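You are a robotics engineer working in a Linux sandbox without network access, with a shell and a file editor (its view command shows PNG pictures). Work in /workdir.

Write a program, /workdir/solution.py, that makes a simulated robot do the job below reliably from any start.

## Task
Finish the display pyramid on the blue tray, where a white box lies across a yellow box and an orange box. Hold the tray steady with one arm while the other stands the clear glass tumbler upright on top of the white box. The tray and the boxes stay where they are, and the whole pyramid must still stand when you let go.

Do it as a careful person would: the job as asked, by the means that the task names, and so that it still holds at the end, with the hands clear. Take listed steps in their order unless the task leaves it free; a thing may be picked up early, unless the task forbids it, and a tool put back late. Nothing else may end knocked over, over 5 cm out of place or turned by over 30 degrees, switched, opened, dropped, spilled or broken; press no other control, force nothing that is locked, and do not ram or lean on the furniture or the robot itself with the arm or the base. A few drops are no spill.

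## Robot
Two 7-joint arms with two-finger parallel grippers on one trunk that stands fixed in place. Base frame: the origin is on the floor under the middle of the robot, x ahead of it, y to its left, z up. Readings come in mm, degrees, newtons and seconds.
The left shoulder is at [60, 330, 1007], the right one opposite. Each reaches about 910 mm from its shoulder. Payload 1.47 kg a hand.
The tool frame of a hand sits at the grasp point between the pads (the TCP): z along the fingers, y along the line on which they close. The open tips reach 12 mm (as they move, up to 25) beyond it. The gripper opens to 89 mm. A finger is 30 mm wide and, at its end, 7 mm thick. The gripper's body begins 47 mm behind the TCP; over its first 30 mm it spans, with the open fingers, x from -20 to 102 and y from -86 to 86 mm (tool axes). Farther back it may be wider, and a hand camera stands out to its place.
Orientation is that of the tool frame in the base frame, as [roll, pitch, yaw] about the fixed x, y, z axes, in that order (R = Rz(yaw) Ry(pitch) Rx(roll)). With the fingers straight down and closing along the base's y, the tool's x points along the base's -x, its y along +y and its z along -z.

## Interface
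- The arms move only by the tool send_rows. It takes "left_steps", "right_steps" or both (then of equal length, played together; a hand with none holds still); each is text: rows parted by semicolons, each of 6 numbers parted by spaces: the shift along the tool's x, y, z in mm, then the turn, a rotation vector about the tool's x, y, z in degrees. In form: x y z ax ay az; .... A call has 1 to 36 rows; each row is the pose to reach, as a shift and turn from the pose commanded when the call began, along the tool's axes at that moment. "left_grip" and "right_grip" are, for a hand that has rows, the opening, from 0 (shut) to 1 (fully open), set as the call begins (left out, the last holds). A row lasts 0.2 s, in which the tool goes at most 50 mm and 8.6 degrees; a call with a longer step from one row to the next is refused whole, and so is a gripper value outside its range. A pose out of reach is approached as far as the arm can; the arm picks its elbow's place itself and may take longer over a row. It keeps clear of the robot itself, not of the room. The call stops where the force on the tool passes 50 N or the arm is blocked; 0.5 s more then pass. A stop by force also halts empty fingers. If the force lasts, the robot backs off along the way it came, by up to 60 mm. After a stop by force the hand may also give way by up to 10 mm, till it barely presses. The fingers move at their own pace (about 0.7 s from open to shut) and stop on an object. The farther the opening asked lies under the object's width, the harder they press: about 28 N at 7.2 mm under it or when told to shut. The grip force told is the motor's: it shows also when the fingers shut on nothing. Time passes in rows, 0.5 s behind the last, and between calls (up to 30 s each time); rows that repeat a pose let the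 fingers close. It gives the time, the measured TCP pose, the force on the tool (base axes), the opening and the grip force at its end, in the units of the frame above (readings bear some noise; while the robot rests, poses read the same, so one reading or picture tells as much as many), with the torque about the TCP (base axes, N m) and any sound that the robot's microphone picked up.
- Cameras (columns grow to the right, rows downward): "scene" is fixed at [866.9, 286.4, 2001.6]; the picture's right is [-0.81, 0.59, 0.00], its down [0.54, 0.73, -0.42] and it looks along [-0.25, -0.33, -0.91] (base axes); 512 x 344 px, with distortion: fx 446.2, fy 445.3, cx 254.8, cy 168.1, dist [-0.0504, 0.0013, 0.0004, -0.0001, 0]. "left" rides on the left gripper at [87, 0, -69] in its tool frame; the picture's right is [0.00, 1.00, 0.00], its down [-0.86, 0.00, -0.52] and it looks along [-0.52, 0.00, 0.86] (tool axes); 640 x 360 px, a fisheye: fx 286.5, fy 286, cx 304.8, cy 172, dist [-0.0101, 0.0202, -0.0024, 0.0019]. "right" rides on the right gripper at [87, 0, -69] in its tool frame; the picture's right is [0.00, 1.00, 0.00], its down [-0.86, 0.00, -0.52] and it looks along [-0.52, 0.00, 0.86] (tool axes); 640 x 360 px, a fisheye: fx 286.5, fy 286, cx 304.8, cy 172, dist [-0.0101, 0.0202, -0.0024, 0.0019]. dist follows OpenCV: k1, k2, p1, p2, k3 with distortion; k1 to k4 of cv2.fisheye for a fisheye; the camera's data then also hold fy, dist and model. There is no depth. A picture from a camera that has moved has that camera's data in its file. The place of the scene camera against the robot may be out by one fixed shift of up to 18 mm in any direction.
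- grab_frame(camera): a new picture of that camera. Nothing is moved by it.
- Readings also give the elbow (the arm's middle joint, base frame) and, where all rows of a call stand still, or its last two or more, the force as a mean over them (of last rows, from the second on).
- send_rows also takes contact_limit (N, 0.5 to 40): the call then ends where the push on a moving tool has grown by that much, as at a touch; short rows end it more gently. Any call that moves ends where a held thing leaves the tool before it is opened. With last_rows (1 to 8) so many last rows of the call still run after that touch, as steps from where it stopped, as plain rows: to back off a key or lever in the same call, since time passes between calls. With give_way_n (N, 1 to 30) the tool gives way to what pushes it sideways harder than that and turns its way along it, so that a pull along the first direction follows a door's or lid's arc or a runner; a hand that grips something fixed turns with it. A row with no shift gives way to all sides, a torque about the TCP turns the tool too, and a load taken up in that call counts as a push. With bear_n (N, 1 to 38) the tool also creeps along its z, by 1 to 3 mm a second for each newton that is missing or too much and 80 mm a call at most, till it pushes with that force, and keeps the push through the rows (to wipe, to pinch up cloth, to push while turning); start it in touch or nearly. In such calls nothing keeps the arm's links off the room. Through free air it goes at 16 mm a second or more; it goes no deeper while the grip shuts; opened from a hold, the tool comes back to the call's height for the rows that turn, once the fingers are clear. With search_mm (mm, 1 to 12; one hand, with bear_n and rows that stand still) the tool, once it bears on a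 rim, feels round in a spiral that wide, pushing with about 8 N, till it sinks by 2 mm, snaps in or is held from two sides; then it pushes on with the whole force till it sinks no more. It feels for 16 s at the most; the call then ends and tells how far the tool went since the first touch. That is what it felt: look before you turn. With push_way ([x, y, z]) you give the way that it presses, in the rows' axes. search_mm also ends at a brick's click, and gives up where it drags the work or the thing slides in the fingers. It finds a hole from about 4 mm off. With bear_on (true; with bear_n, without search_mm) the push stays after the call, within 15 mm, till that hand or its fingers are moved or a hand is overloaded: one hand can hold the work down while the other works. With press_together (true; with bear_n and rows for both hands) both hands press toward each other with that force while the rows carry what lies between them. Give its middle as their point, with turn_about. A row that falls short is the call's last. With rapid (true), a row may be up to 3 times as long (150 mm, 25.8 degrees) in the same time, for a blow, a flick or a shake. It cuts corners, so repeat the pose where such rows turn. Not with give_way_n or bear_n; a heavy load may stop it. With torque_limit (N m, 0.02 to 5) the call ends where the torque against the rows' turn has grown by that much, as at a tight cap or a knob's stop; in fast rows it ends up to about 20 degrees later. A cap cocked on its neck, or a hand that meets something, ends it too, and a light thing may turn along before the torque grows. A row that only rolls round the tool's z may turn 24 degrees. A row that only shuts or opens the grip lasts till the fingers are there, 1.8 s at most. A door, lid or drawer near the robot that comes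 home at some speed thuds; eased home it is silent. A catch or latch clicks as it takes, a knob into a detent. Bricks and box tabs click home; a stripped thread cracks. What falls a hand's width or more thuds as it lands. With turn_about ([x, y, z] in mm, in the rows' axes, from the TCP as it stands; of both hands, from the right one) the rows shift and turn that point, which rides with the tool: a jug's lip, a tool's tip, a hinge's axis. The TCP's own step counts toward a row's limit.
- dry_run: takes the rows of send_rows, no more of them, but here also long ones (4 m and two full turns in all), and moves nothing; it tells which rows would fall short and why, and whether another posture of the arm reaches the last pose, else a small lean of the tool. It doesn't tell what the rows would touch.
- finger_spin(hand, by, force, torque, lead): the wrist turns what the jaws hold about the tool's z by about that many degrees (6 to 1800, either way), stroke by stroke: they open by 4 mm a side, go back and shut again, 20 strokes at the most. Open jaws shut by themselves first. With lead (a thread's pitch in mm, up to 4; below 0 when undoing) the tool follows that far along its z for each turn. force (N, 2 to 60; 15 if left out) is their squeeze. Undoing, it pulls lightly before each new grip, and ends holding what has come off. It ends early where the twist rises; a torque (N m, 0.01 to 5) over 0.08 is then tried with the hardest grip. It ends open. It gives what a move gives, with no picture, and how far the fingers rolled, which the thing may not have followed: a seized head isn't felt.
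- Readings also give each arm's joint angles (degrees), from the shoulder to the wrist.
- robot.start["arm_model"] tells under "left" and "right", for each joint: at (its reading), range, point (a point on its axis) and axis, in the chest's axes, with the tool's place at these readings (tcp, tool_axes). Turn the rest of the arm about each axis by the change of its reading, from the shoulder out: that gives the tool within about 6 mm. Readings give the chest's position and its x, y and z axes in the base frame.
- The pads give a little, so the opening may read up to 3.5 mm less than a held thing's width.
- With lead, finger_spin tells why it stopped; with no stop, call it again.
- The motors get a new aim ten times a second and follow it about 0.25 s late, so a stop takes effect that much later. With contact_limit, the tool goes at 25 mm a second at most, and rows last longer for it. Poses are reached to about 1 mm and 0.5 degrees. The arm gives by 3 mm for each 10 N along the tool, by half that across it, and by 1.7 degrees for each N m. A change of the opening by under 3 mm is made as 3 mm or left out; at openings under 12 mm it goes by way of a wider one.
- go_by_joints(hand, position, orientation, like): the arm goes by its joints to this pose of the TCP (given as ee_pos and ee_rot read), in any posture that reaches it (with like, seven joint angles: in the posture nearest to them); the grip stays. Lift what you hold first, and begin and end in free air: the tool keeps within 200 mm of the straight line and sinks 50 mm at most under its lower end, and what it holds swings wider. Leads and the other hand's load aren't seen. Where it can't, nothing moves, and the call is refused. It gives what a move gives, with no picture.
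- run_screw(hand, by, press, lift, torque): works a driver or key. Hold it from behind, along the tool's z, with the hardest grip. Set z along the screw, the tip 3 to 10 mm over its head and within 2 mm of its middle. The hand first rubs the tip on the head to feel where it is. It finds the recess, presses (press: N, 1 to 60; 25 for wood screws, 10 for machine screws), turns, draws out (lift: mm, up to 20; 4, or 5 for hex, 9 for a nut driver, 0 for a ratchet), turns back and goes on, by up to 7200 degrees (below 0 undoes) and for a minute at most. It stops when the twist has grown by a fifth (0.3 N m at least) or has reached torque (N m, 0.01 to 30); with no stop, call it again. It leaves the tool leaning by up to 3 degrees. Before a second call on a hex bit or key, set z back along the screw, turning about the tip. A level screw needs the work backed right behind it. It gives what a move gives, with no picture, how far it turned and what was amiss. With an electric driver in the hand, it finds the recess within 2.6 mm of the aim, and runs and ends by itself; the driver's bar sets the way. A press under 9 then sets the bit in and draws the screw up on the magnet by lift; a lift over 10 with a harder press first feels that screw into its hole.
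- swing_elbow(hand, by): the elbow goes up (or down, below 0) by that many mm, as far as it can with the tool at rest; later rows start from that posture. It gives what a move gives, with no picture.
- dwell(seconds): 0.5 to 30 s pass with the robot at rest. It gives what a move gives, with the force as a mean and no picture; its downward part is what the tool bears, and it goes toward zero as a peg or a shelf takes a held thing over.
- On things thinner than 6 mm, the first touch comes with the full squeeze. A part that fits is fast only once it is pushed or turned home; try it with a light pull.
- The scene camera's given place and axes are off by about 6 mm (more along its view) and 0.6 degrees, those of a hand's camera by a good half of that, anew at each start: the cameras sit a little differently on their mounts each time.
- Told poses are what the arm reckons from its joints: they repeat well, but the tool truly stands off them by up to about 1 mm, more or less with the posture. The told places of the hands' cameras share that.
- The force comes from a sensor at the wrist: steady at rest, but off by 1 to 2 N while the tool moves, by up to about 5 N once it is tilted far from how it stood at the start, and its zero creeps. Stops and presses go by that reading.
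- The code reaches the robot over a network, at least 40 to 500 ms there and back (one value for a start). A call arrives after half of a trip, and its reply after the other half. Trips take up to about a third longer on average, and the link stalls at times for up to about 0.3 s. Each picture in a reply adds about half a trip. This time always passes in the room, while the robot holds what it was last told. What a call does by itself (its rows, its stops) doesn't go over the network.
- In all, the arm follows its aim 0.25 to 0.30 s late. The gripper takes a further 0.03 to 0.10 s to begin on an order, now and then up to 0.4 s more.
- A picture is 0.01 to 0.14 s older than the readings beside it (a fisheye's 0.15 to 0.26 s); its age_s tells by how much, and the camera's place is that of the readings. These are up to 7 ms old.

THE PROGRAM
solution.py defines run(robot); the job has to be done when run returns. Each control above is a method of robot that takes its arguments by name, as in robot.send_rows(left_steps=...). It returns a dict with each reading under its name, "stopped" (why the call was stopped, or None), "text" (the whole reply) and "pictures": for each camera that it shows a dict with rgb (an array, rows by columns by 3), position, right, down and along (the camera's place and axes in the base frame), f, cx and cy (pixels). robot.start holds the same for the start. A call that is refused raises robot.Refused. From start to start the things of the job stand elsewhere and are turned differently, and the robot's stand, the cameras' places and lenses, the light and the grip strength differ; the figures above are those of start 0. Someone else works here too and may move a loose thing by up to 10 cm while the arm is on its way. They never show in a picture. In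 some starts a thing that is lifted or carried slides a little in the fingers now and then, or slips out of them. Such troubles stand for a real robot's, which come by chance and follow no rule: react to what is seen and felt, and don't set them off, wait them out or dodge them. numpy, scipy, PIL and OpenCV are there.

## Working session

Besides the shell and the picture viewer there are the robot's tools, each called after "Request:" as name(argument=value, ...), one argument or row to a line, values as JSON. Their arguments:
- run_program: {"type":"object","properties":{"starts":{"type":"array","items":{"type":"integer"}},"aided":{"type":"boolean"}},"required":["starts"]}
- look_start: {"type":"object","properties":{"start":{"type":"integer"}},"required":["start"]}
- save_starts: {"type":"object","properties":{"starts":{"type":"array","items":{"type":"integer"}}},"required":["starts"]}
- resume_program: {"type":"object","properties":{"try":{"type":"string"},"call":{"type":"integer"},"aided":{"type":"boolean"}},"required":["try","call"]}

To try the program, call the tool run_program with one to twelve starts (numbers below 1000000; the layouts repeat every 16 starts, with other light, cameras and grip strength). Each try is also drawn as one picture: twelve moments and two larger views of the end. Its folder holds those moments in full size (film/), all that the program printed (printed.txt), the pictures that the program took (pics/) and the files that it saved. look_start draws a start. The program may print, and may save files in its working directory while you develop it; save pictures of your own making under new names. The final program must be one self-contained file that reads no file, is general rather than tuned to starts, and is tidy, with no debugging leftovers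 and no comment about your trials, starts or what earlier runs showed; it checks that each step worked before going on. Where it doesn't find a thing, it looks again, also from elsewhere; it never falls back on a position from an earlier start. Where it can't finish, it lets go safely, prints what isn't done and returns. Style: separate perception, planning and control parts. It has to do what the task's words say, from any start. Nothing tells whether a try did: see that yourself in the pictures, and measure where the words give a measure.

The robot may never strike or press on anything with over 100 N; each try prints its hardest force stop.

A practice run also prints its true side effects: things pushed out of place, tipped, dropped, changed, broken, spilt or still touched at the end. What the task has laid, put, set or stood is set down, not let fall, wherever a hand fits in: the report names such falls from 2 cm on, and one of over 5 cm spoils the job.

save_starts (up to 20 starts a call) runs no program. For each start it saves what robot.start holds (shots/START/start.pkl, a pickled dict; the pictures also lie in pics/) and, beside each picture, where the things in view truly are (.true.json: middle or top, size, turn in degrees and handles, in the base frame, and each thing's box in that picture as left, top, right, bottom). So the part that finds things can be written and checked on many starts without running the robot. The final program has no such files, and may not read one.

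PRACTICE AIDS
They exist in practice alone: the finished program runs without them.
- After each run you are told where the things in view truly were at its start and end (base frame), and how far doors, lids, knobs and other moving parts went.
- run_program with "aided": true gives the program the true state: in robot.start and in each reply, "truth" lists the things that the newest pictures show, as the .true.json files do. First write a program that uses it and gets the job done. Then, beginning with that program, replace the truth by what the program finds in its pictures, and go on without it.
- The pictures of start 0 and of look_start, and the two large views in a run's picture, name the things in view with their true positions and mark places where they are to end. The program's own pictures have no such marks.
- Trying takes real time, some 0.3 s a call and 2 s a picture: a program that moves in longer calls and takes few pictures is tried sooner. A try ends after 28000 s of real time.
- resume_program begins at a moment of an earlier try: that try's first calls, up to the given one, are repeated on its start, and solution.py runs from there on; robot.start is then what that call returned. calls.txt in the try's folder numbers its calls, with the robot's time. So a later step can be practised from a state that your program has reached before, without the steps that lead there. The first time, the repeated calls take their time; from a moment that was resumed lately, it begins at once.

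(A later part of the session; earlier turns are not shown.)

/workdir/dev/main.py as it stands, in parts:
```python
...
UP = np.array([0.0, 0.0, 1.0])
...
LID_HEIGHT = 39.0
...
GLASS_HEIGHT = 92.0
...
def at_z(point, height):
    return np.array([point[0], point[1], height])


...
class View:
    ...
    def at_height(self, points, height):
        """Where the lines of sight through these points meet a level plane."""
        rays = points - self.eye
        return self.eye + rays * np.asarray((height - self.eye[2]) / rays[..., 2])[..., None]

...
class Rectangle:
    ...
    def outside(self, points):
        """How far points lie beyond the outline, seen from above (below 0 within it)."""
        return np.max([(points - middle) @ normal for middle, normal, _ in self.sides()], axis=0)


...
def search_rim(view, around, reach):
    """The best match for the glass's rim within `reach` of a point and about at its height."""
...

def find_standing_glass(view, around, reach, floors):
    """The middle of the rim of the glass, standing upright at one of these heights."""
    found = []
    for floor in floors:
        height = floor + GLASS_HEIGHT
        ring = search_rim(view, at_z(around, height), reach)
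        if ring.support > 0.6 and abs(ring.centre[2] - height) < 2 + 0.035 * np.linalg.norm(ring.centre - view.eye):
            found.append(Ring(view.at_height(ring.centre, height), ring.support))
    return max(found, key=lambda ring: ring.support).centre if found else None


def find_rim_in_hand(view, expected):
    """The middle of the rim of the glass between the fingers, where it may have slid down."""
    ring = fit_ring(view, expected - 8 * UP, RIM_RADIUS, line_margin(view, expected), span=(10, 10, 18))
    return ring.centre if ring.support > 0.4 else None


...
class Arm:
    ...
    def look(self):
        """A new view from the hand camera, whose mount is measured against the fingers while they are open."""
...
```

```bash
    def move(self, goal, **options):
        self.check_arrival(goal, self.glide(goal, **options))

    def rise_to(self, height):
        here = self.pose
        if here.position[2] < height - 5:
            self.move(Pose(at_z(here.position, height), here.rotation))

    def swing(self, goal):
        """Goes through free air by the joints, into the posture with the elbow up and the wrist in mid-range."""
        swivel = float(self.swivel_sign * np.degrees(bearing(goal.position - self.shoulder)))
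        self.check_arrival(goal, self.link.call(
            "go_by_joints", hand=self.name, position=goal.position.tolist(),
            orientation=Rotation.from_matrix(goal.rotation).as_euler("xyz", degrees=True).tolist(),
            like=[swivel, 0, 0, 130, 0, 20, 0]))

    def set_grip(self, opening):
        self.send(np.zeros((4, 6)), grip=opening)


# ---------------------------------------------------------------------------
# The job
# ---------------------------------------------------------------------------

class Job:
    def __init__(self, robot):
        self.link = Link(robot)
        self.placer, self.holder = Arm(self.link, "right"), Arm(self.link, "left")
        self.tray = self.lid = None
        self.rim = None  # middle of the glass's rim, where it was last seen or held

    @property
    def counter(self):
        return self.tray.centre[2] - TRAY_HEIGHT

    @property
    def free_height(self):
        """Where the hands pass over everything on the counter."""
        return self.counter + 230

    def run(self):
        self.get_ready()
        for _ in range(ATTEMPTS):
            try:
                self.survey_tray()
                self.locate_glass()
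                if not can_grasp(self.placer.shoulder, self.rim):
                    self.bring_within_reach()
                self.pick_up(self.placer)
                self.carry_over_box()
                self.hold_tray()
                self.stand_on_box()
                self.let_go_of_tray()
                self.check_pyramid()
                return
            except Trouble as trouble:
                print(f"Starting over: {trouble}")
                self.free_hands()
        raise Trouble(f"no success in {ATTEMPTS} attempts")

    # Getting ready and finding things

    def get_ready(self):
        """Finds the tray roughly, gives the hands their parts and turns their cameras forward."""
        cameras = ("scene", "right", "left")
        for pictures in (self.link.robot.start["pictures"].get, self.link.picture):
            self.tray = self.tray or next(filter(None, (find_tray(View(pictures(name))) for name in cameras)), None)
        if self.tray is None:
            raise Trouble("the tray is not in view")
        self.placer, self.holder = sorted((self.placer, self.holder), key=lambda arm: gap(arm.shoulder, self.tray.centre))
        self.holder.rise_to(self.counter + 310)
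        self.holder.swing(parking_pose(self.holder.shoulder, self.counter))
        self.placer.rise_to(self.counter + 310)
        self.placer.swing(overlook_pose(self.placer.shoulder, self.tray.centre, 250))

    def survey_tray(self):
        """Measures the tray and the white box from above."""
        for height in (250, 300, 220, 270):
            self.placer.move(overlook_pose(self.placer.shoulder, self.tray.centre, height))
            view = self.placer.look()
            tray = find_tray(view)
            lid = tray and find_lid(view, tray)
            if lid and lid.support > 0.4 and gap(tray.centre, self.tray.centre) < 60:
                self.tray, self.lid = tray, lid
                return
            self.tray = tray or find_tray(View(self.link.picture("scene"))) or self.tray
        raise Trouble("the white box was not found on the tray")

    def spot_glass(self, view, around, reach):
        rim = find_standing_glass(view, around, reach, (self.counter, self.counter + LID_HEIGHT))
        if rim is not None:
            self.rim = rim
        return rim is not None

    def locate_glass(self):
        """Looks for the glass with all cameras, then from other places."""
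        for look in (lambda: View(self.link.picture("scene")), self.placer.look, self.holder.look):
            if self.spot_glass(look(), self.tray.centre, 600):
                return
        around = self.tray.centre if self.rim is None else self.rim
        for arm in (self.placer, self.holder):
            for pose in lookouts(arm.shoulder, around, self.counter):
                arm.move(pose)
                if self.spot_glass(arm.look(), pose.position, 300):
                    self.park(self.holder)
                    return
            self.park(arm)
        raise Trouble("no upright glass was found")

    def park(self, arm):
        pose = parking_pose(arm.shoulder, self.counter)
        if gap(arm.pose.position, pose.position) > 20:
            arm.rise_to(self.free_height)
            arm.move(pose, grip=1.0)

    # Handling the glass

    def approach(self, arm):
        """Brings the open fingers to just above the glass, following it for as long as it changes place."""
        far = True
        for _ in range(10):
            aim = self.rim
            if not can_grasp(arm.shoulder, aim):
                raise Trouble(f"the glass is out of the {arm.name} hand's reach")
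            grasp = grasp_pose(arm.shoulder, aim)
            arm.move(grasp.shifted(back=70, up=140) if far else grasp.shifted(back=48, up=55), grip=1.0)
            seen = self.spot_glass(arm.look(), aim, 150)
            if far and not seen:
                raise Trouble("the glass is no longer where it was seen")
            if seen and not far and np.linalg.norm(self.rim - aim) < 2.5:
                return
            far = not seen
        raise Trouble("the glass did not come to rest")

    def pick_up(self, arm):
        self.approach(arm)
        arm.move(grasp_pose(arm.shoulder, self.rim), contact_limit=5)
        rim = find_rim_in_hand(arm.look(), self.rim)
        if rim is None or np.linalg.norm(rim - self.rim) > 8:
            raise Trouble("the glass is not between the fingers")
        grasp = grasp_pose(arm.shoulder, rim)
        if np.linalg.norm(grasp.position - arm.pose.position) > 2:
            arm.move(grasp, contact_limit=5)
        arm.set_grip(GLASS_GRIP)
        self.rim = rim
        self.carry(arm, rim + (CARRY_CLEARANCE - GLASS_HEIGHT) * UP, speed=30)

    def foot_in_hand(self, arm):
        """Where the middle of the held glass's foot is, in the tool's frame."""
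        if not arm.has_glass:
            raise Trouble("the glass is not in the hand")
        expected = arm.pose.shifted(back=-GRASP_SETBACK, up=GRASP_DEPTH).position
        rim = find_rim_in_hand(arm.look(), expected)
        self.rim = expected if rim is None else rim
        return arm.pose.to_tool(self.rim - GLASS_HEIGHT * UP)

    def carry(self, arm, foot, speed=110.0):
        """Takes the glass's foot to a point, allowing for where it now sits in the fingers."""
        try:
            arm.move(carrying_pose(arm.shoulder, self.foot_in_hand(arm), foot), speed=speed)
        finally:
            self.rim = arm.pose.position + GRASP_DEPTH * UP
        if not arm.has_glass:
            raise Trouble("the glass slipped out of the fingers")

    def lower_onto(self, arm, spot):
        """Lowers the glass until its weight is taken over. Tells whether that is at the spot's height."""
        foot = self.foot_in_hand(arm)
        hanging = arm.load
        bottom = carrying_pose(arm.shoulder, foot, spot - 7 * UP)
        while arm.load - hanging < 1.3:
            room = arm.pose.position[2] - bottom.position[2]
            if room < 1.5 or not arm.has_glass:
                return False
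            if arm.glide(bottom, speed=10, contact_limit=3):
                self.press_lightly(arm, hanging)
        return abs(arm.pose.to_base(self.foot_in_hand(arm))[2] - spot[2]) < 5

    @staticmethod
    def press_lightly(arm, hanging):
        """After a touch, sinks in small steps until the hand bears clearly less than the hanging glass."""
        for _ in range(4):
            arm.send(np.tile(np.r_[-0.5 * UP @ arm.pose.rotation, 0, 0, 0], (3, 1)))
            if arm.load - hanging >= 1.3:
                return

    def release(self, arm):
        arm.set_grip(1.0)
        if arm.reading("width") < 85:
            raise Trouble(f"the {arm.name} hand did not open")
        arm.move(arm.pose.shifted(back=48, up=55), speed=60)

    def bring_within_reach(self):
        """The holder moves the glass towards the tray, to where the placer can take it."""
        self.pick_up(self.holder)
        way = way_to_tray(at_z(self.rim, self.counter), self.tray, self.lid)
        spots = [spot for spot in way if can_grasp(self.placer.shoulder, spot + GLASS_HEIGHT * UP, spare=60)]
        if not spots:
            raise Trouble("there is no free spot that both hands reach")
        self.carry(self.holder, spots[0] + CARRY_CLEARANCE * UP)
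        if not self.lower_onto(self.holder, spots[0]):
            raise Trouble("the glass did not come down on the counter")
        self.release(self.holder)
        self.park(self.holder)

    def carry_over_box(self):
        """Keeps the glass low up to the tray, then lifts it just over the open boxes."""
        foot = self.placer.pose.to_base(self.foot_in_hand(self.placer))
        way = way_to_tray(foot, self.tray, self.lid)
        if len(way) and gap(way[-1], foot) > 25:
            foot = at_z(way[-1], self.counter + CARRY_CLEARANCE)
            self.carry(self.placer, foot)
        height = self.counter + OPEN_BOX_HEIGHT + CARRY_CLEARANCE
        self.carry(self.placer, at_z(foot, height), speed=70)
        self.carry(self.placer, at_z(self.lid.centre, height))

    # Holding the tray and finishing the pyramid

    def follow_tray(self):
        """Checks past and through the held glass that the tray and the white box are where they were."""
        view = self.placer.look()
        tray = track_tray(view, self.tray)
        if tray is None:
            raise Trouble("the tray is no longer where it was seen")
        lid = find_lid(view, tray)
        if lid is None:
            raise Trouble("the white box is not under the glass")
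        if lid.support > 0.3 and gap(lid.centre, self.lid.centre) > 4:
            self.lid = lid
        if gap(tray.centre, self.tray.centre) > 3:
            self.tray = tray

    def hold_tray(self):
        holder = self.holder
        self.follow_tray()
        pinch = pinch_pose(self.tray, self.lid, holder.shoulder, self.placer.shoulder)
        holder.move(pinch.shifted(back=25, up=130), grip=TRAY_OPENING)
        if not self.placer.has_glass:
            raise Trouble("the glass slipped out of the fingers")
        self.follow_tray()
        pinch = pinch_pose(self.tray, self.lid, holder.shoulder, self.placer.shoulder)
        holder.move(pinch.shifted(up=40))
        holder.move(pinch, contact_limit=6)
        holder.set_grip(0.0)
        if not holder.has_tray:
            raise Trouble("the fingers did not close on the tray's wall")

    def stand_on_box(self):
        for _ in range(3):
            self.follow_tray()
            self.carry(self.placer, at_z(self.lid.centre, self.counter + OPEN_BOX_HEIGHT + 5), speed=30)
            if not self.holder.has_tray:
                raise Trouble("the hold on the tray was lost")
            if self.lower_onto(self.placer, self.lid.centre) and gap(self.rim, self.lid.centre) < 6:
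                self.release(self.placer)
                self.placer.move(self.placer.pose.shifted(back=25, up=60))
                return
            self.carry(self.placer, self.rim + (15 - GLASS_HEIGHT) * UP, speed=30)
        raise Trouble("the glass did not come down flat on the white box")

    def let_go_of_tray(self):
        self.holder.set_grip(TRAY_OPENING)
        self.holder.move(self.holder.pose.shifted(up=60), speed=80)
        self.park(self.holder)

    def check_pyramid(self):
        for _ in range(3):
            rim = find_standing_glass(self.placer.look(), self.lid.centre, 40, [self.lid.centre[2]])
            if rim is not None and gap(rim, self.lid.centre) < 12:
                self.placer.move(overlook_pose(self.placer.shoulder, self.lid.centre, 280))
                return
            self.placer.move(self.placer.pose.shifted(back=10, up=25))
        raise Trouble("the glass is not seen standing on the white box")

    # Getting out of trouble

    def put_glass_down(self, arm):
        """Stands the held glass on the white box if it is over it, otherwise on the counter beside the tray."""
        foot = arm.pose.to_base(self.foot_in_hand(arm))
        spot = at_z(foot, self.counter)
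        if gap(foot, self.lid.centre) < 15:
            spot = self.lid.centre
        elif self.tray.outside(foot) < FOOT_RADIUS and foot[2] > self.counter + TRAY_HEIGHT:
            spot = self.lid.centre
            self.carry(arm, at_z(spot, self.counter + OPEN_BOX_HEIGHT + CARRY_CLEARANCE))
        self.lower_onto(arm, spot)

    def free_hands(self):
        """Sets down what is held, lets go and takes both hands up and clear."""
        for arm in (self.placer, self.holder):
            try:
                if arm.has_glass:
                    self.put_glass_down(arm)
            except Trouble as trouble:
                print(f"While setting the glass down: {trouble}")
            if arm.pose.position[2] < self.free_height - 50:
                narrow = arm.reading("width") < 50
                arm.set_grip(TRAY_OPENING if narrow else 1.0)
                arm.glide(arm.pose.shifted(back=0 if narrow else 30, up=60), speed=60)
            arm.rise_to(self.free_height)
        self.placer.move(overlook_pose(self.placer.shoulder, self.tray.centre, 250), grip=1.0)
        self.park(self.holder)


def run(robot):
    try:
        Job(robot).run()
        print("Done: the glass stands upright on the white box, and both hands are clear.")
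    except Trouble as trouble:
        print(f"Not done: the glass is not known to stand on the white box ({trouble}).")
EOF
cat > wrap.py <<'EOF'


_run = run
def run(robot):
    import pickle, sys
    log = [("start", "start", {}, robot.start, 0)]
    class Spy:
        Refused = robot.Refused
        start = robot.start
        def __getattr__(self, name):
            def call(**kw):
                f = sys._getframe(1); names = []
                while f and f.f_code.co_name != "run":
                    names.append(f.f_code.co_name); f = f.f_back
                r = getattr(robot, name)(**kw)
                log.append(("/".join(n for n in names[::-1] if n not in ("call", "send", "glide", "picture")), name, kw, r, 0))
                return r
            return call
    try:
        _run(Spy())
    finally:
        pickle.dump(log, open("log2.pkl", "wb"))
EOF
cat > t5.py <<'EOF'
from common import *
from main import *
from t4 import t2c
import glob,time
np.set_printoptions(precision=1,suppress=True)
for s in range(16):
    d=start(s); t=truth(s)
    Y=np.array(t['stock tray']['centre'])+[0,0,18]; T=np.array(t['tumbler']['centre'])+[0,0,46]
    out=f'{s:2d}'
    for c in ['scene','right','left']:
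        v=View(d['pictures'][c]); tr=find_tray(v)
        out+=f' |{c[0]} '+('None' if tr is None else f'{tr.centre-Y} {tr.support:.2f}')
        t0=time.time(); R=find_standing_glass(v,Y,600,(720,759))
        out+=' G '+('None' if R is None else f'{R-T} {time.time()-t0:.1f}s')
    print(out)
for run in sorted(glob.glob('../runs/004*')):
    S=list(steps(run)); d=S[0][4]
    e=find_mount_error([p for tag,c,p,t,r in S if c=='right' and tag in ('start','overtray')],t2c(d,'right'),d['right_width']); print(run,e)
    for tag,c,p,t,r in S:
        if c!='right' or tag in('start','park','open','held','end','closed'): continue
        v=View(p,e); Y=np.array(t['stock tray']['centre'])+[0,0,18]; T=np.array(t['tumbler']['centre'])+[0,0,46]; W=np.array(t['valve box']['centre'])+[0,0,18]
        out=f' {tag:8s}{c[0]}'
        if tag=='overtray':
            tr=find_tray(v); out+=f' tray {tr.centre-Y} {np.degrees(tr.yaw):.1f} {tr.support:.2f}'; tr0=tr
        if tag in('overtray','carried','down'):
            tr=track_tray(v,tr0); out+=' trk '+('None' if tr is None else f'{tr.centre-Y} {tr.support:.2f}')
            l=find_lid(v,tr or tr0); out+=' lid '+('None' if l is None else f'{l.centre-W} {np.degrees(l.yaw):.1f} {l.support:.2f}')
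        t0=time.time()
        if tag in ('in','lifted','carried','down'):
            ex=np.array(r['right_ee_pos'])+[0,0,20]
            R=fit_ring(v, ex - 8 * UP, RIM_RADIUS, line_margin(v, ex), span=(10, 10, 18)); out+=f' H {R.centre-T} {R.support:.2f} {time.time()-t0:.1f}s'
        elif tag!='overtray':
            R=search_rim(v,T,150); out+=f' G {R.centre-T} {R.support:.2f} {time.time()-t0:.1f}s'
        print(out)
EOF
python3 t5.py
```

```text
 0 |s [ -6.8 -29.4 -14.8] 0.74 G [ -6.6 -18.    0. ] 0.2s |r [-0.3  3.1 -8.1] 0.75 G [-11.8 -12.6   0. ] 0.5s |l [ 3.3 -4.3 -2.4] 0.85 G [-0.9 -2.9  0. ] 0.4s
 1 |s [ 4.6  9.6 13.3] 0.83 G [ 2.4 11.2 -0. ] 0.4s |r [ 1.2 -0.1 -0.5] 0.72 G [ 0.1 -0.7  0. ] 0.4s |l [  9.8 -13.1  -5.8] 0.72 G [3.4 1.8 0. ] 0.4s
 2 |s [19.5 -1.   1.8] 1.00 G [18.  -1.7  0. ] 0.3s |r [-0.9  2.7  9.9] 0.92 G [-35.3 -32.2  39. ] 0.5s |l [-0.6 -4.9 -2.7] 0.82 G [-4.1 -3.2  0. ] 0.5s
 3 |s [ 5.8 -7.1  7.5] 1.00 G [ 4.9 -7.1  0. ] 0.4s |r [2.5 1.1 0.5] 0.82 G [-0.5  0.6  0. ] 0.6s |l [-2.9 -3.7  0.4] 0.82 G [-4.3 -2.5  0. ] 0.4s
 4 |s [  3.7 -10.3   2.2] 1.00 G [  3.2 -12.    0. ] 0.2s |r [-0.5 -4.6 -3.4] 0.78 G [-5.7 -6.2  0. ] 0.5s |l [ 7.  -8.3 -5.4] 0.75 G [3.1 0.2 0. ] 0.5s
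 5 |s [-0.6  2.5 -6.7] 1.00 G [1.1 7.  0. ] 0.2s |r [ 3.  -0.4 -5.7] 0.81 G [-4.5 -6.2  0. ] 0.5s |l [-1.6 -1.7  0.6] 0.78 G [-2.2 -0.4  0. ] 0.4s
 6 |s [ -9.8 -11.1  -0.7] 1.00 G [-9.1 -6.1  0. ] 0.4s |r [ 4.6  0.9 -8. ] 0.86 G [ -6.7 -11.4   0. ] 0.7s |l [ -1.3 -13.1  -5. ] 0.77 G [-5.  -1.3  0. ] 0.5s
 7 |s [-12.8  -3.2  18.7] 1.00 G [-10.9 -16.1  39. ] 0.2s |r [-2.7 -0.7 -4.7] 0.88 G None |l [-1.  -2.5  7.8] 0.86 G [ 2.3 -2.4  0. ] 0.4s
 8 |s [-3.2  4.2  5.9] 1.00 G [-0.2  4.8 -0. ] 0.4s |r [-0.8 -5.1 -0.7] 0.74 G [-3.3 -7.   0. ] 0.4s |l [ 10.9 -17.   -9.9] 0.73 G [-1.4 -0.2  0. ] 0.4s
 9 |s [ 4.2  1.6 -3.6] 1.00 G [ 3.9 -2.2  0. ] 0.2s |r [ 2.8  2.3 -1.4] 0.76 G None |l [ 10.8  -9.4 -12.2] 0.77 G [-2.  -3.2  0. ] 0.3s
10 |s [-13.8   1.2   7.3] 1.00 G [-11.6   3.    0. ] 0.3s |r [-2.5 -0.1 -4.2] 0.82 G None |l [ 0.9 -0.9 -2.4] 0.84 G [-1.3  0.1  0. ] 0.5s
11 |s [ 9.5  2.9 -1.6] 1.00 G [10.5  1.1  0. ] 0.3s |r [5.8 1.8 1.7] 0.74 G None |l [  9.4 -16.8  -9.7] 0.74 G [-0.8 -1.5  0. ] 0.4s
12 |s [-17.7   0.3   7.9] 1.00 G [-11.  -15.8  39. ] 0.2s |r [ 1.4  5.5 -1. ] 0.74 G [0.3 9.  0. ] 0.5s |l [ 11.7 -28.9 -17.3] 0.72 G [-2.  -8.1  0. ] 0.4s
13 |s [-1.5  8.3  5.1] 1.00 G [-0.6  8.8  0. ] 0.3s |r [ 2.8 -1.7 -5.6] 0.80 G [-2.3 -8.7  0. ] 0.5s |l [ 4.5  0.8 -6.6] 0.75 G [-1.6  2.8  0. ] 0.4s
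14 |s [ -7.  -19.4  -1.3] 0.75 G [ -7.4 -11.1   0. ] 0.4s |r [-4.7 -2.8 -4.9] 0.77 G None |l [ 5.4 -3.  -2.2] 0.75 G [4.6 4.3 0. ] 0.5s
15 |s [10.1 -3.1 19.5] 1.00 G [ 15.9 -12.6  39. ] 0.2s |r [-1.9  2.2  3.7] 0.78 G None |l [-7.7 -3.2 -1.7] 0.83 G [-7.7 -2.1  0. ] 0.4s
../runs/004_start0 [-1.8  0.8 -5.8]
 overtrayr tray [ 2.6 -0.5  0.5] 90.4 0.87 trk [ 2.6 -0.5  0.5] 0.87 lid [ 2.  -0.1  0.5] 180.5 0.93
 hover   r G [0.5 0.  1.6] 1.00 0.1s
 pre     r G [0.3 5.9 1.1] 0.85 0.1s
 pre     r G [ 0.4 -0.5 -0.6] 1.00 0.1s
 pre     r G [-0.3  0.   0. ] 0.98 0.1s
 in      r H [-0.2 -0.5 -1.3] 0.80 0.3s
 lifted  r H [ 0.2 -0.9 -1.7] 0.72 0.3s
 carried r trk [ 1.1 -1.9  0.5] 0.61 lid [ 2.1 -0.7  0.5] 180.3 0.64 H [ 0.  -0.7 -0.6] 0.67 0.3s
 down    r trk [ 0.5 -1.4  0.5] 0.56 lid [-5.4 -2.   0.5] 181.8 0.38 H [ 0.1 -0.6 -1.1] 0.63 0.3s
 back    r G [1.4 0.6 0. ] 0.93 0.1s
 back2   r G [-0.9  0.6  3.1] 0.78 0.1s
../runs/004_start12 [-5.2  0.4 -0.8]
 overtrayr tray [ 1.1 -0.2 -0.9] 89.9 0.92 trk [ 1.1 -0.2 -0.9] 0.92 lid [ 0.8  0.3 -0.9] 179.9 0.97
 hover   r G [-0.3  0.8  1.6] 1.00 0.1s
 pre     r G [-4.1  7.9  0.5] 0.85 0.1s
 pre     r G [0.8 0.8 0. ] 1.00 0.1s
 pre     r G [0.8 0.6 0. ] 1.00 0.1s
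 in      r H [ 0.4  0.5 -0.9] 0.77 0.3s
 lifted  r H [ 0.9 -8.6 43.8] 0.33 0.3s
 carried r trk [ 0.7 -0.9 -0.9] 0.68 lid [ 0.3 -0.3 -0.9] 179.9 0.88 H [ 142.6 -408.7   53.1] 0.28 0.3s
 down    r trk [ 0.9 -0.  -0.9] 0.62 lid [ 0.7  0.2 -0.9] 180.2 0.77 H [ 142.5 -417.7    5.2] 0.25 0.3s
 back    r G [130.6 -97.3  -0.9] 0.20 0.1s
 back2   r G [ 3.6 10.1 -8. ] 0.33 0.1s
../runs/004_start4 [1.  2.  0.6]
 overtrayr tray [-0.7  1.1 -1.5] 89.9 0.87 trk [-0.7  1.1 -1.5] 0.87 lid [-0.9  1.1 -1.5] 180.1 1.00
 hover   r G [-0.7  0.4 -0.8] 1.00 0.1s
 pre     r G [ 0.3 -0.  -1.6] 1.00 0.1s
 in      r H [-0.1 -0.3 -1.6] 0.78 0.3s
 lifted  r H [ 0.5 -0.2 -1.6] 0.68 0.3s
 carried r trk [-0.4  0.5 -1.5] 0.66 lid [ 0.  -0.4 -1.5] 180.4 0.56 H [-0.5 -0.  -0.8] 0.58 0.3s
 down    r trk [-0.3  0.9 -1.5] 0.61 lid [ 0.3 -0.7 -1.5] 181.0 0.34 H [ 0.1  0.1 -1.9] 0.60 0.3s
 back    r G [ 0.  -0.2 -1.1] 0.85 0.1s
 back2   r G [-2.1 -0.2  1.5] 0.72 0.1s
../runs/004_start8 [ 2.2  1.6 -0.4]
 overtrayr tray [-0.7  0.1 -2.1] 89.7 0.87 trk [-0.7  0.1 -2.1] 0.87 lid [-0.9  0.3 -2.1] 180.0 0.98
 hover   r G [-1.  -0.4 -0.8] 0.98 0.1s
 pre     r G [-0.5  0.3 -1.6] 1.00 0.1s
 in      r H [-0.7  0.9 -1.6] 0.77 0.3s
 lifted  r H [ 0.4  0.3 -2.3] 0.65 0.3s
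 carried r trk [-0.2  1.1 -2.1] 0.66 lid [ 0.   0.5 -2.1] 180.1 0.61 H [ 0.1  0.2 -1.8] 0.68 0.3s
 down    r trk [-0.2  0.4 -2.1] 0.60 lid [-0.4 -0.3 -2.1] 180.6 0.46 H [ 0.   0.2 -1.5] 0.68 0.3s
 back    r G [ 0.2 -0.1 -1.7] 0.90 0.1s
 back2   r G [-2.6  0.2  0.8] 0.65 0.1s
```

```bash
cd /workdir/dev; python3 - <<'EOF'
s=open('main.py').read()
a=s.index('def find_standing_glass'); b=s.index('def find_rim_in_hand')
s=s[:a]+'''def find_standing_glass(view, floor, reach):
    """The middle of the rim of the glass, standing upright within `reach` of a point and at its height."""
    expected = floor + GLASS_HEIGHT * UP
    ring = search_rim(view, expected, reach)
    tolerance = 2 + 0.035 * np.linalg.norm(ring.centre - view.eye)
    if ring.support < 0.6 or abs(ring.centre[2] - expected[2]) > tolerance:
        return None
    return view.at_height(ring.centre, expected[2])


'''+s[b:]
s=s.replace('''        rim = find_standing_glass(view, around, reach, (self.counter, self.counter + LID_HEIGHT))
        if rim is not None:
''','''        """Looks for the glass on the white box, then on the counter or the tray round a point."""
        rim = find_standing_glass(view, self.lid.centre, 60)
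        if rim is None or self.lid.outside(rim) > 0:
            rim = find_standing_glass(view, at_z(around, self.counter), reach)
        if rim is not None:
''')
s=s.replace("find_standing_glass(self.placer.look(), self.lid.centre, 40, [self.lid.centre[2]])","find_standing_glass(self.placer.look(), self.lid.centre, 40)")
open('main.py','w').write(s)
EOF
cat main.py wrap.py > ../solution.py
cat > ana.py <<'EOF'
import pickle,sys,glob,numpy as np,re
from scipy.spatial.transform import Rotation
np.set_printoptions(precision=1,suppress=True)
def load(run):
    th={}; out=[]; last=None
    for tag,name,kw,r,_ in pickle.load(open(run+'/log2.pkl','rb')):
        T=r.get('truth'); T=T['things'] if isinstance(T,dict) else T
        for t in T or []: th[t['name']]=t
        if 't' in r: last=r
        out.append((tag,name,kw,r,dict(th),last))
    return out
def hand(kw): return kw.get('hand') or ('left' if 'left_steps' in kw else 'right')
def full(run,a=0,b=999):
    for i,(tag,name,kw,r,th,last) in enumerate(load(run)):
        if 't' not in r or not a<=i<=b: continue
        h=hand(kw); t=th.get('tumbler',{})
        print(i,r['t'],tag[-34:],h[0],r[h+'_ee_pos'],'Fz',r.get(h+'_mean force',r[h+'_force'])[2],'w',r[h+'_width'],'T',t.get('centre'),t.get('tilt'),(r['stopped'] or '')[17:70],[r[k] for k in r if 'sound' in k or 'hear' in k] or '')
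def brief(run):
    L=load(run); ev=[]; rel0=None; t0=L[0][4].get('tumbler'); 
    for tag,name,kw,r,th,last in L:
        if 't' not in r or 'tumbler' not in th: continue
        t=th['tumbler']; T=np.array(t['centre']); short=[x for x in tag.split('/') if x not in('move','carry')][-1] if tag else ''
        held=[h for h in('left','right') if 70<r[h+'_width']<84 and r[h+'_gripper_force']>8]
        if held:
            h=held[0]; R=Rotation.from_euler('xyz',r[h+'_ee_rot'],degrees=True).as_matrix(); d=T-r[h+'_ee_pos']; rel=np.array([d@np.cross([0,0,1],R[:,1]),d[2],t['tilt']])
            if rel0 is not None and np.abs(rel-rel0).max()>2: ev.append(f'slid@{short} {rel-rel0}')
            rel0=rel
        else:
            if rel0 is not None and not any(x in tag for x in('release','free_hands')): ev.append(f'LOST@{short} from z{t0["centre"][2]} to {T} tilt {t["tilt"]}')
            elif rel0 is None and np.linalg.norm(T-t0['centre'])>2.5: ev.append(f'moved@{short} {T-t0["centre"]}')
            rel0=None
        t0=t
        if r['stopped'] and 'lower_onto' not in tag and 'left the tool' not in r['stopped']: ev.append(f'STOP@{short} '+r['stopped'][:60])
    th=L[-1][4]; s=L[0][4]; 
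    fin=np.array(th['tumbler']['centre'])-th['valve box']['centre'] if 'tumbler' in th else None
    tr=np.array(th['stock tray']['centre'])-s['stock tray']['centre'] if 'tumbler' in th else None
    print(run.split('/')[-1],f"{L[-1][5]['t']:.0f}s",'end',fin,'tray',tr,'|','; '.join(ev))
    for l in open(run+'/printed.txt'):
        if not l.startswith('Done'): print('     >',l.strip()[:170])
if __name__=='__main__':
    if sys.argv[1]=='f': full(sys.argv[2],*map(int,sys.argv[3:]))
    else:
        for run in sorted(glob.glob(f'/workdir/runs/{sys.argv[1]}_*'),key=lambda x:int(re.findall(r'\d+',x)[-1])): brief(run)
EOF
df -h /workdir | tail -1
```

```text
/dev/vda        252G  1.5G   80G   2% /
```

Request:
run_program(
  starts=[0,12,8,2,7,10],
  aided=true,
)

```text
start 0: the program ran to its end; ended at 79 s after 46 calls; force stops 0; side effects: none; picture: runs/005_start0/film.png
truly, at the start (base frame, mm): stock tray middle [750.0, -200.0, 737.0], turned -90.0 degrees; tumbler middle [614.0, 130.0, 766.0], turned 81.0 degrees; valve box middle [750.0, -220.0, 741.0], turned 0.0 degrees; lid middle [650.0, -650.0, 930.0], turned -90.0 degrees; valve box lid middle [750.0, -223.0, 758.0], turned to -0.0 degrees (shut 0.0, open 170.0); box of 30 mm screws middle [690.0, -130.0, 745.0], turned -90.0 degrees; paper bag middle [660.0, 400.0, 796.0]; water bottle middle [650.0, -650.0, 826.0], turned -90.0 degrees
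truly, at the end (base frame, mm): stock tray middle [750.0, -201.0, 737.0], turned -90.0 degrees; tumbler middle [753.0, -220.0, 805.0], turned 50.0 degrees; valve box middle [750.0, -220.0, 741.0], turned 0.0 degrees; valve box lid middle [750.0, -223.0, 758.0], turned to -0.0 degrees (shut 0.0, open 170.0); box of 30 mm screws middle [690.0, -131.0, 745.0], turned -90.0 degrees; box of 40 mm screws middle [810.0, -130.0, 745.0], turned -90.0 degrees; paper bag middle [660.0, 400.0, 796.0]; lid middle [650.0, -650.0, 930.0], turned -90.0 degrees
truly, parts that move: valve box lid turns from 0 (shut) to 170 (open) degrees: -0 at the start, -0 to -0 on the way, -0 at the end; kitchen scale tare button slides from 0 (shut) to 2 (open) mm: -0 at the start, -0 to -0 on the way, -0 at the end
Done: the glass stands upright on the white box, and both hands are clear.

start 12: the program ran to its end; ended at 74 s after 44 calls; force stops 0; side effects: none; picture: runs/005_start12/film.png
truly, at the start (base frame, mm): stock tray middle [750.0, -100.0, 737.0], turned -90.0 degrees; tumbler middle [570.0, 345.0, 766.0], turned -108.0 degrees; valve box middle [750.0, -120.0, 741.0], turned 0.0 degrees; box of 30 mm screws middle [690.0, -30.0, 745.0], turned -90.0 degrees; valve box lid middle [750.0, -123.0, 758.0], turned to -0.0 degrees (shut 0.0, open 170.0); paper bag middle [660.0, 500.0, 796.0]
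truly, at the end (base frame, mm): stock tray middle [750.0, -101.0, 737.0], turned -90.0 degrees; tumbler middle [755.0, -119.0, 805.0], turned -138.0 degrees; valve box middle [750.0, -121.0, 741.0], turned 0.0 degrees; valve box lid middle [750.0, -124.0, 758.0], turned to -0.0 degrees (shut 0.0, open 170.0); box of 30 mm screws middle [690.0, -31.0, 745.0], turned -90.0 degrees; box of 40 mm screws middle [810.0, -31.0, 745.0], turned -90.0 degrees; paper bag middle [660.0, 500.0, 796.0]; lid middle [650.0, -550.0, 930.0], turned -90.0 degrees
truly, parts that move: valve box lid turns from 0 (shut) to 170 (open) degrees: -0 at the start, -0 to -0 on the way, -0 at the end; kitchen scale tare button slides from 0 (shut) to 2 (open) mm: -0 at the start, -0 to -0 on the way, -0 at the end
Done: the glass stands upright on the white box, and both hands are clear.

start 8: the program ran to its end; ended at 83 s after 45 calls; force stops 0; side effects: none; picture: runs/005_start8/film.png
truly, at the start (base frame, mm): stock tray middle [800.0, -150.0, 737.0], turned -90.0 degrees; tumbler middle [657.0, 164.0, 766.0], turned -92.0 degrees; valve box middle [800.0, -170.0, 741.0], turned 0.0 degrees; box of 30 mm screws middle [740.0, -80.0, 745.0], turned -90.0 degrees
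truly, at the end (base frame, mm): stock tray middle [800.0, -149.0, 737.0], turned -90.0 degrees; tumbler middle [801.0, -169.0, 805.0], turned -117.0 degrees; valve box middle [800.0, -170.0, 741.0], turned 0.0 degrees; valve box lid middle [800.0, -173.0, 758.0], turned to -0.0 degrees (shut 0.0, open 170.0); box of 30 mm screws middle [740.0, -79.0, 745.0], turned -90.0 degrees; box of 40 mm screws middle [860.0, -79.0, 745.0], turned -90.0 degrees; paper bag middle [710.0, 450.0, 796.0]; lid middle [700.0, -600.0, 930.0], turned -90.0 degrees
truly, parts that move: valve box lid turns from 0 (shut) to 170 (open) degrees: -0 at the start, -0 to -0 on the way, -0 at the end; kitchen scale tare button slides from 0 (shut) to 2 (open) mm: -0 at the start, -0 to -0 on the way, -0 at the end
Done: the glass stands upright on the white box, and both hands are clear.

start 2: the program ran to its end; ended at 73 s after 44 calls; force stops 0; side effects: none; picture: runs/005_start2/film.png
truly, at the start (base frame, mm): stock tray middle [750.0, -150.0, 737.0], turned -90.0 degrees; tumbler middle [696.0, 193.0, 766.0], turned -64.0 degrees; valve box middle [750.0, -170.0, 741.0], turned 0.0 degrees; paper bag middle [660.0, 450.0, 796.0]; box of 30 mm screws middle [690.0, -80.0, 745.0], turned -90.0 degrees; kitchen scale tare button middle [824.0, 335.0, 739.0], slid to -0.0 (shut 0.0, open 2.0); valve box lid middle [750.0, -173.0, 758.0], turned to -0.0 degrees (shut 0.0, open 170.0); box of 40 mm screws middle [810.0, -80.0, 745.0], turned -90.0 degrees
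truly, at the end (base frame, mm): stock tray middle [750.0, -151.0, 737.0], turned -90.0 degrees; tumbler middle [748.0, -172.0, 805.0], turned -90.0 degrees; valve box middle [750.0, -171.0, 741.0], turned 0.0 degrees; valve box lid middle [750.0, -174.0, 758.0], turned to -0.0 degrees (shut 0.0, open 170.0); box of 30 mm screws middle [690.0, -81.0, 745.0], turned -90.0 degrees; box of 40 mm screws middle [810.0, -81.0, 745.0], turned -90.0 degrees; paper bag middle [660.0, 450.0, 796.0]; lid middle [650.0, -600.0, 930.0], turned -90.0 degrees
truly, parts that move: kitchen scale tare button slides from 0 (shut) to 2 (open) mm: -0 at the start, -0 to -0 on the way, -0 at the end; valve box lid turns from 0 (shut) to 170 (open) degrees: -0 at the start, -0 to -0 on the way, -0 at the end
Done: the glass stands upright on the white box, and both hands are clear.

start 7: the program ran to its end; ended at 79 s after 45 calls; force stops 0; side effects: none; picture: runs/005_start7/film.png
truly, at the start (base frame, mm): stock tray middle [700.0, -150.0, 737.0], turned -90.0 degrees; tumbler middle [579.0, 156.0, 766.0], turned 175.0 degrees; valve box middle [700.0, -170.0, 741.0], turned 0.0 degrees; lid middle [600.0, -600.0, 930.0], turned -90.0 degrees; valve box lid middle [700.0, -173.0, 758.0], turned to -0.0 degrees (shut 0.0, open 170.0); water bottle middle [600.0, -600.0, 826.0], turned -90.0 degrees; box of 30 mm screws middle [640.0, -80.0, 745.0], turned -90.0 degrees; box of 40 mm screws middle [760.0, -80.0, 745.0], turned -90.0 degrees; paper bag middle [610.0, 450.0, 796.0]
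truly, at the end (base frame, mm): stock tray middle [700.0, -150.0, 737.0], turned -90.0 degrees; tumbler middle [699.0, -170.0, 805.0], turned 144.0 degrees; valve box middle [700.0, -170.0, 741.0], turned 0.0 degrees; valve box lid middle [700.0, -173.0, 758.0], turned to -0.0 degrees (shut 0.0, open 170.0); box of 30 mm screws middle [640.0, -80.0, 745.0], turned -90.0 degrees; paper bag middle [610.0, 450.0, 796.0]; box of 40 mm screws middle [760.0, -80.0, 745.0], turned -90.0 degrees; lid middle [600.0, -600.0, 930.0], turned -90.0 degrees
truly, parts that move: valve box lid turns from 0 (shut) to 170 (open) degrees: -0 at the start, -0 to -0 on the way, -0 at the end; kitchen scale tare button slides from 0 (shut) to 2 (open) mm: -0 at the start, -0 to -0 on the way, -0 at the end; angle valve handle turns from 0 (shut) to 90 (open) degrees: 0 at the start, 0 to 0 on the way, 0 at the end; angle valve handle turns from 0 (shut) to 90 (open) degrees: 0 at the start, 0 to 0 on the way, 0 at the end
Done: the glass stands upright on the white box, and both hands are clear.

start 10: the program ran to its end; ended at 90 s after 46 calls; force stops 0; side effects: none; picture: runs/005_start10/film.png
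truly, at the start (base frame, mm): stock tray middle [700.0, -150.0, 737.0], turned -90.0 degrees; tumbler middle [563.0, 297.0, 766.0], turned 81.0 degrees; valve box middle [700.0, -170.0, 741.0], turned 0.0 degrees; box of 30 mm screws middle [640.0, -80.0, 745.0], turned -90.0 degrees; paper bag middle [610.0, 450.0, 796.0]; valve box lid middle [700.0, -173.0, 758.0], turned to -0.0 degrees (shut 0.0, open 170.0); lid middle [600.0, -600.0, 930.0], turned -90.0 degrees
truly, at the end (base frame, mm): stock tray middle [700.0, -150.0, 737.0], turned -90.0 degrees; tumbler middle [700.0, -169.0, 805.0], turned 46.0 degrees; valve box middle [700.0, -170.0, 741.0], turned 0.0 degrees; valve box lid middle [700.0, -173.0, 758.0], turned to -0.0 degrees (shut 0.0, open 170.0); box of 30 mm screws middle [640.0, -80.0, 745.0], turned -90.0 degrees; paper bag middle [610.0, 450.0, 796.0]; box of 40 mm screws middle [760.0, -80.0, 745.0], turned -90.0 degrees; lid middle [600.0, -600.0, 930.0], turned -90.0 degrees
truly, parts that move: valve box lid turns from 0 (shut) to 170 (open) degrees: -0 at the start, -0 to -0 on the way, -0 at the end; kitchen scale tare button slides from 0 (shut) to 2 (open) mm: -0 at the start, -0 to -0 on the way, -0 at the end; angle valve handle turns from 0 (shut) to 90 (open) degrees: 0 at the start, 0 to 0 on the way, 0 at the end; angle valve handle turns from 0 (shut) to 90 (open) degrees: 0 at the start, 0 to 0 on the way, 0 at the end
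Done: the glass stands upright on the white box, and both hands are clear.
```

```bash
cd /workdir; python3 dev/ana.py 005; python3 dev/ana.py f runs/005_start12
```

```text
005_start0 79s end [ 3.  0. 64.] tray [ 0. -1.  0.] | 
005_start2 73s end [-2. -1. 64.] tray [ 0. -1.  0.] | 
005_start7 79s end [-1.  0. 64.] tray [0. 0. 0.] | 
005_start8 82s end [ 1.  1. 64.] tray [0. 1. 0.] | slid@carry_over_box [  2.6 -21.4   0. ]
005_start10 90s end [ 0.  1. 64.] tray [0. 0. 0.] | moved@approach [ 11. -80.   0.]
005_start12 74s end [ 5.  2. 64.] tray [ 0. -1.  0.] | slid@pick_up [  2.7 -21.6   0. ]; slid@carry_over_box [-1.5 -5.   4. ]
0 0.0 start r [432.1, -165.7, 1037.1] Fz 0.0 w 88.8 T [570.0, 345.0, 766.0] 0  
1 4.0 get_ready/swing l [390.3, 420.2, 1078.0] Fz 0.0 w 88.8 T [570.0, 345.0, 766.0] 0  
2 7.5 get_ready/swing r [649.5, -128.2, 1012.6] Fz -0.3 w 88.8 T [570.0, 345.0, 766.0] 0  
3 8.9 survey_tray/move r [649.4, -128.0, 1012.9] Fz 0.03 w 88.8 T [570.0, 345.0, 766.0] 0  
7 15.3 pick_up/approach/move r [527.5, 285.7, 933.0] Fz -0.36 w 88.8 T [570.0, 345.0, 766.0] 0  
9 17.4 pick_up/approach/move r [540.8, 304.9, 847.4] Fz -0.38 w 88.8 T [570.0, 345.0, 766.0] 0  
11 21.7 pick_up/move r [569.1, 343.7, 792.3] Fz -0.44 w 88.8 T [570.0, 345.0, 766.0] 0  
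13 23.9 pick_up/set_grip r [569.2, 343.6, 792.5] Fz -0.3 w 78.4 T [570.0, 345.0, 766.0] 0  
15 26.4 pick_up/carry/move r [569.6, 344.4, 814.1] Fz 0.77 w 78.0 T [572.0, 348.0, 766.0] 0  
18 30.8 carry_over_box/carry/move r [649.1, 137.4, 833.5] Fz -2.97 w 78.0 T [652.0, 140.0, 785.0] 1  
20 33.2 carry_over_box/carry/move r [646.8, 136.6, 882.8] Fz -2.88 w 78.0 T [650.0, 140.0, 835.0] 0  
22 37.4 carry_over_box/carry/move r [745.1, -121.1, 883.8] Fz -2.52 w 78.0 T [748.0, -120.0, 831.0] 4  
24 42.3 hold_tray/move l [642.4, 77.9, 890.2] Fz -0.06 w 31.6 T [748.0, -120.0, 831.0] 4  
26 44.5 hold_tray/move l [666.6, 78.6, 799.4] Fz -0.22 w 31.6 T [748.0, -120.0, 831.0] 4  
27 47.2 hold_tray/move l [666.3, 78.3, 759.2] Fz -0.1 w 31.6 T [748.0, -120.0, 831.0] 4  
28 49.0 hold_tray/set_grip l [666.6, 79.0, 759.2] Fz 0.38 w 3.2 T [748.0, -120.0, 831.0] 4  
31 51.4 stand_on_box/carry/move r [749.3, -120.8, 872.8] Fz -2.59 w 78.0 T [753.0, -120.0, 820.0] 5  
33 54.2 stand_on_box/lower_onto r [750.2, -120.8, 859.4] Fz -2.1 w 78.0 T [753.0, -119.0, 807.0] 5 (right hand): the force on the tool changed by as muc 
34 55.4 nd_on_box/lower_onto/press_lightly r [750.4, -120.7, 859.4] Fz -1.13 w 78.0 T [754.0, -119.0, 807.0] 5  
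36 57.7 stand_on_box/release/set_grip r [750.5, -120.6, 858.9] Fz 0.09 w 88.8 T [755.0, -119.0, 805.0] 0  
37 60.2 stand_on_box/release/move r [704.5, -133.7, 913.7] Fz 0.05 w 88.8 T [755.0, -119.0, 805.0] 0  
38 61.9 stand_on_box/move r [680.8, -141.6, 974.1] Fz -0.07 w 88.8 T [755.0, -119.0, 805.0] 0  
39 63.5 let_go_of_tray/set_grip l [666.4, 78.7, 759.2] Fz 0.05 w 30.8 T [755.0, -119.0, 805.0] 0  
40 65.4 let_go_of_tray/move l [665.6, 78.6, 819.1] Fz -0.08 w 30.8 T [755.0, -119.0, 805.0] 0  
41 67.5 let_go_of_tray/park/rise_to/move l [665.8, 78.7, 951.1] Fz -0.01 w 30.8 T [755.0, -119.0, 805.0] 0  
42 72.0 let_go_of_tray/park/move l [391.2, 420.0, 1070.6] Fz -0.23 w 88.4 T [755.0, -119.0, 805.0] 0  
44 73.9 check_pyramid/move r [657.0, -148.0, 1039.8] Fz -0.04 w 88.8 T [755.0, -119.0, 805.0] 0  
```

View /workdir/runs/005_start12/film.png

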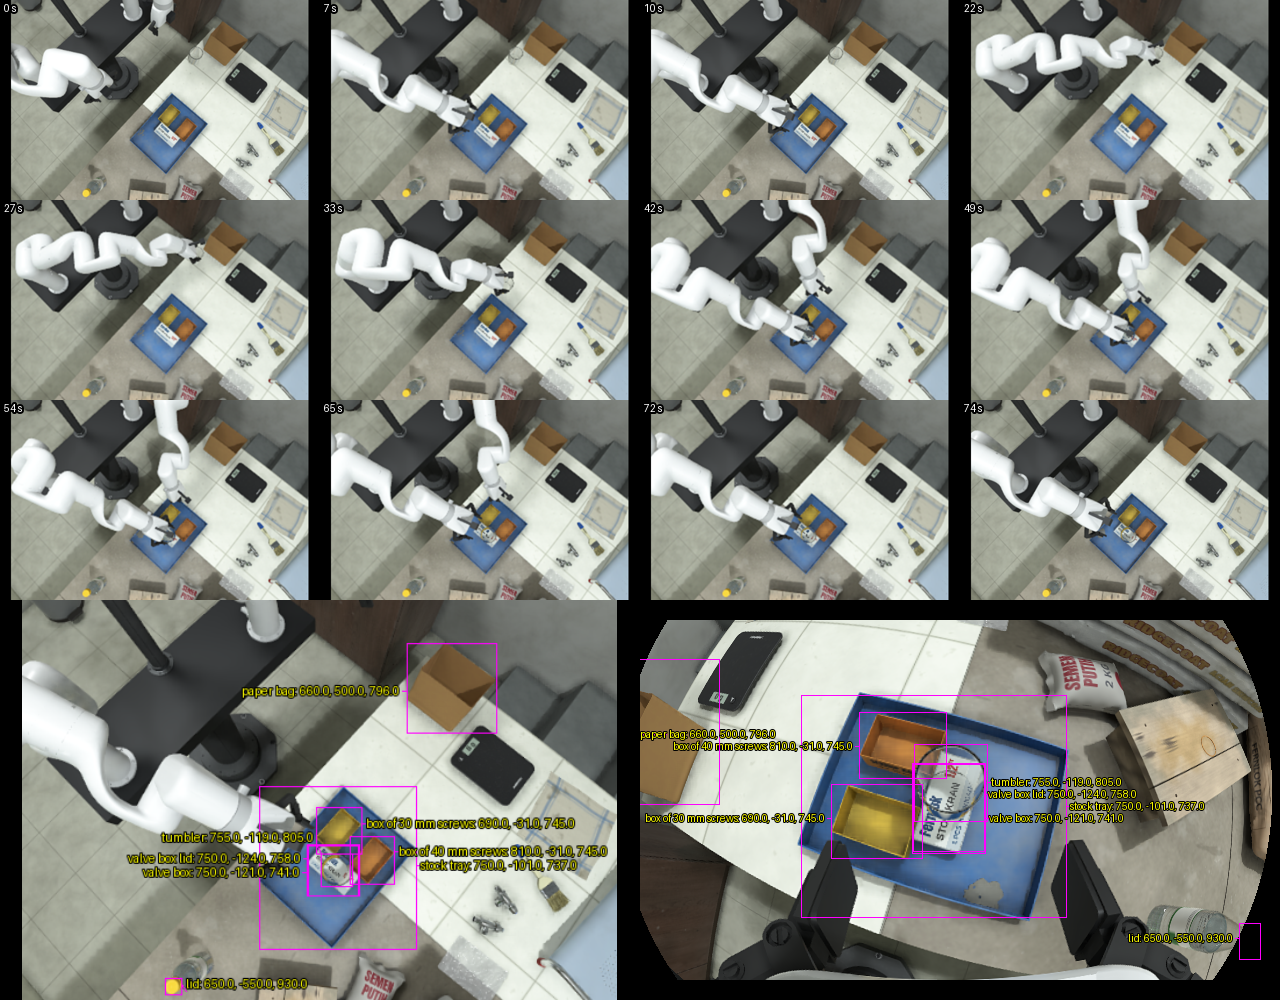

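```bash
cd /workdir; python3 dev/ana.py f runs/005_start8 12 36; python3 dev/ana.py f runs/005_start0 28 40
```

```text
13 25.9 pick_up/set_grip r [655.3, 163.2, 789.8] Fz -0.21 w 77.5 T [657.0, 164.0, 766.0] 0  
15 28.7 pick_up/carry/move r [655.2, 163.1, 809.6] Fz -3.04 w 77.5 T [657.0, 163.0, 786.0] 0  
18 32.4 carry_over_box/carry/move r [687.2, 88.7, 811.0] Fz 2.33 w 78.5 T [691.0, 90.0, 766.0] 0  
20 35.3 carry_over_box/carry/move r [684.5, 89.9, 877.1] Fz -2.93 w 78.5 T [688.0, 91.0, 832.0] 1  
22 40.0 carry_over_box/carry/move r [795.5, -169.1, 879.2] Fz -3.27 w 77.5 T [799.0, -170.0, 834.0] 1  
24 45.6 hold_tray/move l [691.6, 30.7, 887.0] Fz -0.17 w 30.8 T [799.0, -170.0, 834.0] 1  
26 48.1 hold_tray/move l [715.6, 29.0, 797.7] Fz -0.15 w 30.8 T [799.0, -170.0, 834.0] 1  
27 51.0 hold_tray/move l [714.9, 30.4, 756.5] Fz -0.14 w 30.8 T [799.0, -170.0, 834.0] 1  
28 53.0 hold_tray/set_grip l [714.8, 29.7, 756.8] Fz 0.09 w 2.9 T [799.0, -170.0, 834.0] 1  
31 56.2 stand_on_box/carry/move r [795.6, -169.8, 864.4] Fz -3.0 w 77.5 T [799.0, -170.0, 817.0] 2  
33 59.2 stand_on_box/lower_onto r [796.8, -168.6, 853.4] Fz -3.0 w 77.5 T [800.0, -169.0, 806.0] 2 (right hand): the force on the tool changed by as muc 
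34 60.6 nd_on_box/lower_onto/press_lightly r [796.3, -168.3, 853.4] Fz -1.8 w 77.5 T [800.0, -169.0, 806.0] 2  
35 62.0 nd_on_box/lower_onto/press_lightly r [796.3, -168.5, 853.3] Fz -0.93 w 77.5 T [800.0, -169.0, 806.0] 2  
28 47.7 hold_tray/move l [666.9, -21.3, 799.3] Fz 0.68 w 31.7 T [753.0, -220.0, 836.0] 0  
29 50.4 hold_tray/move l [666.8, -21.4, 760.1] Fz 0.99 w 31.7 T [752.0, -220.0, 836.0] 0  
30 52.3 hold_tray/set_grip l [666.8, -21.1, 760.1] Fz 1.22 w 3.1 T [752.0, -220.0, 836.0] 0  
33 55.1 stand_on_box/carry/move r [750.4, -219.0, 844.9] Fz -3.47 w 79.3 T [752.0, -219.0, 820.0] 0  
35 58.2 stand_on_box/lower_onto r [751.1, -219.8, 829.7] Fz -3.0 w 79.3 T [752.0, -219.0, 805.0] 0 (right hand): the force on the tool changed by as muc 
36 59.5 nd_on_box/lower_onto/press_lightly r [751.2, -219.8, 829.7] Fz -1.94 w 79.3 T [753.0, -219.0, 805.0] 0  
38 61.8 stand_on_box/release/set_grip r [750.8, -219.3, 829.1] Fz -0.81 w 88.9 T [753.0, -219.0, 805.0] 0  
39 64.3 stand_on_box/release/move r [703.0, -226.8, 884.3] Fz -0.78 w 88.9 T [753.0, -220.0, 805.0] 0  
40 66.0 stand_on_box/move r [678.6, -230.8, 944.3] Fz -0.81 w 88.9 T [753.0, -220.0, 805.0] 0  
```

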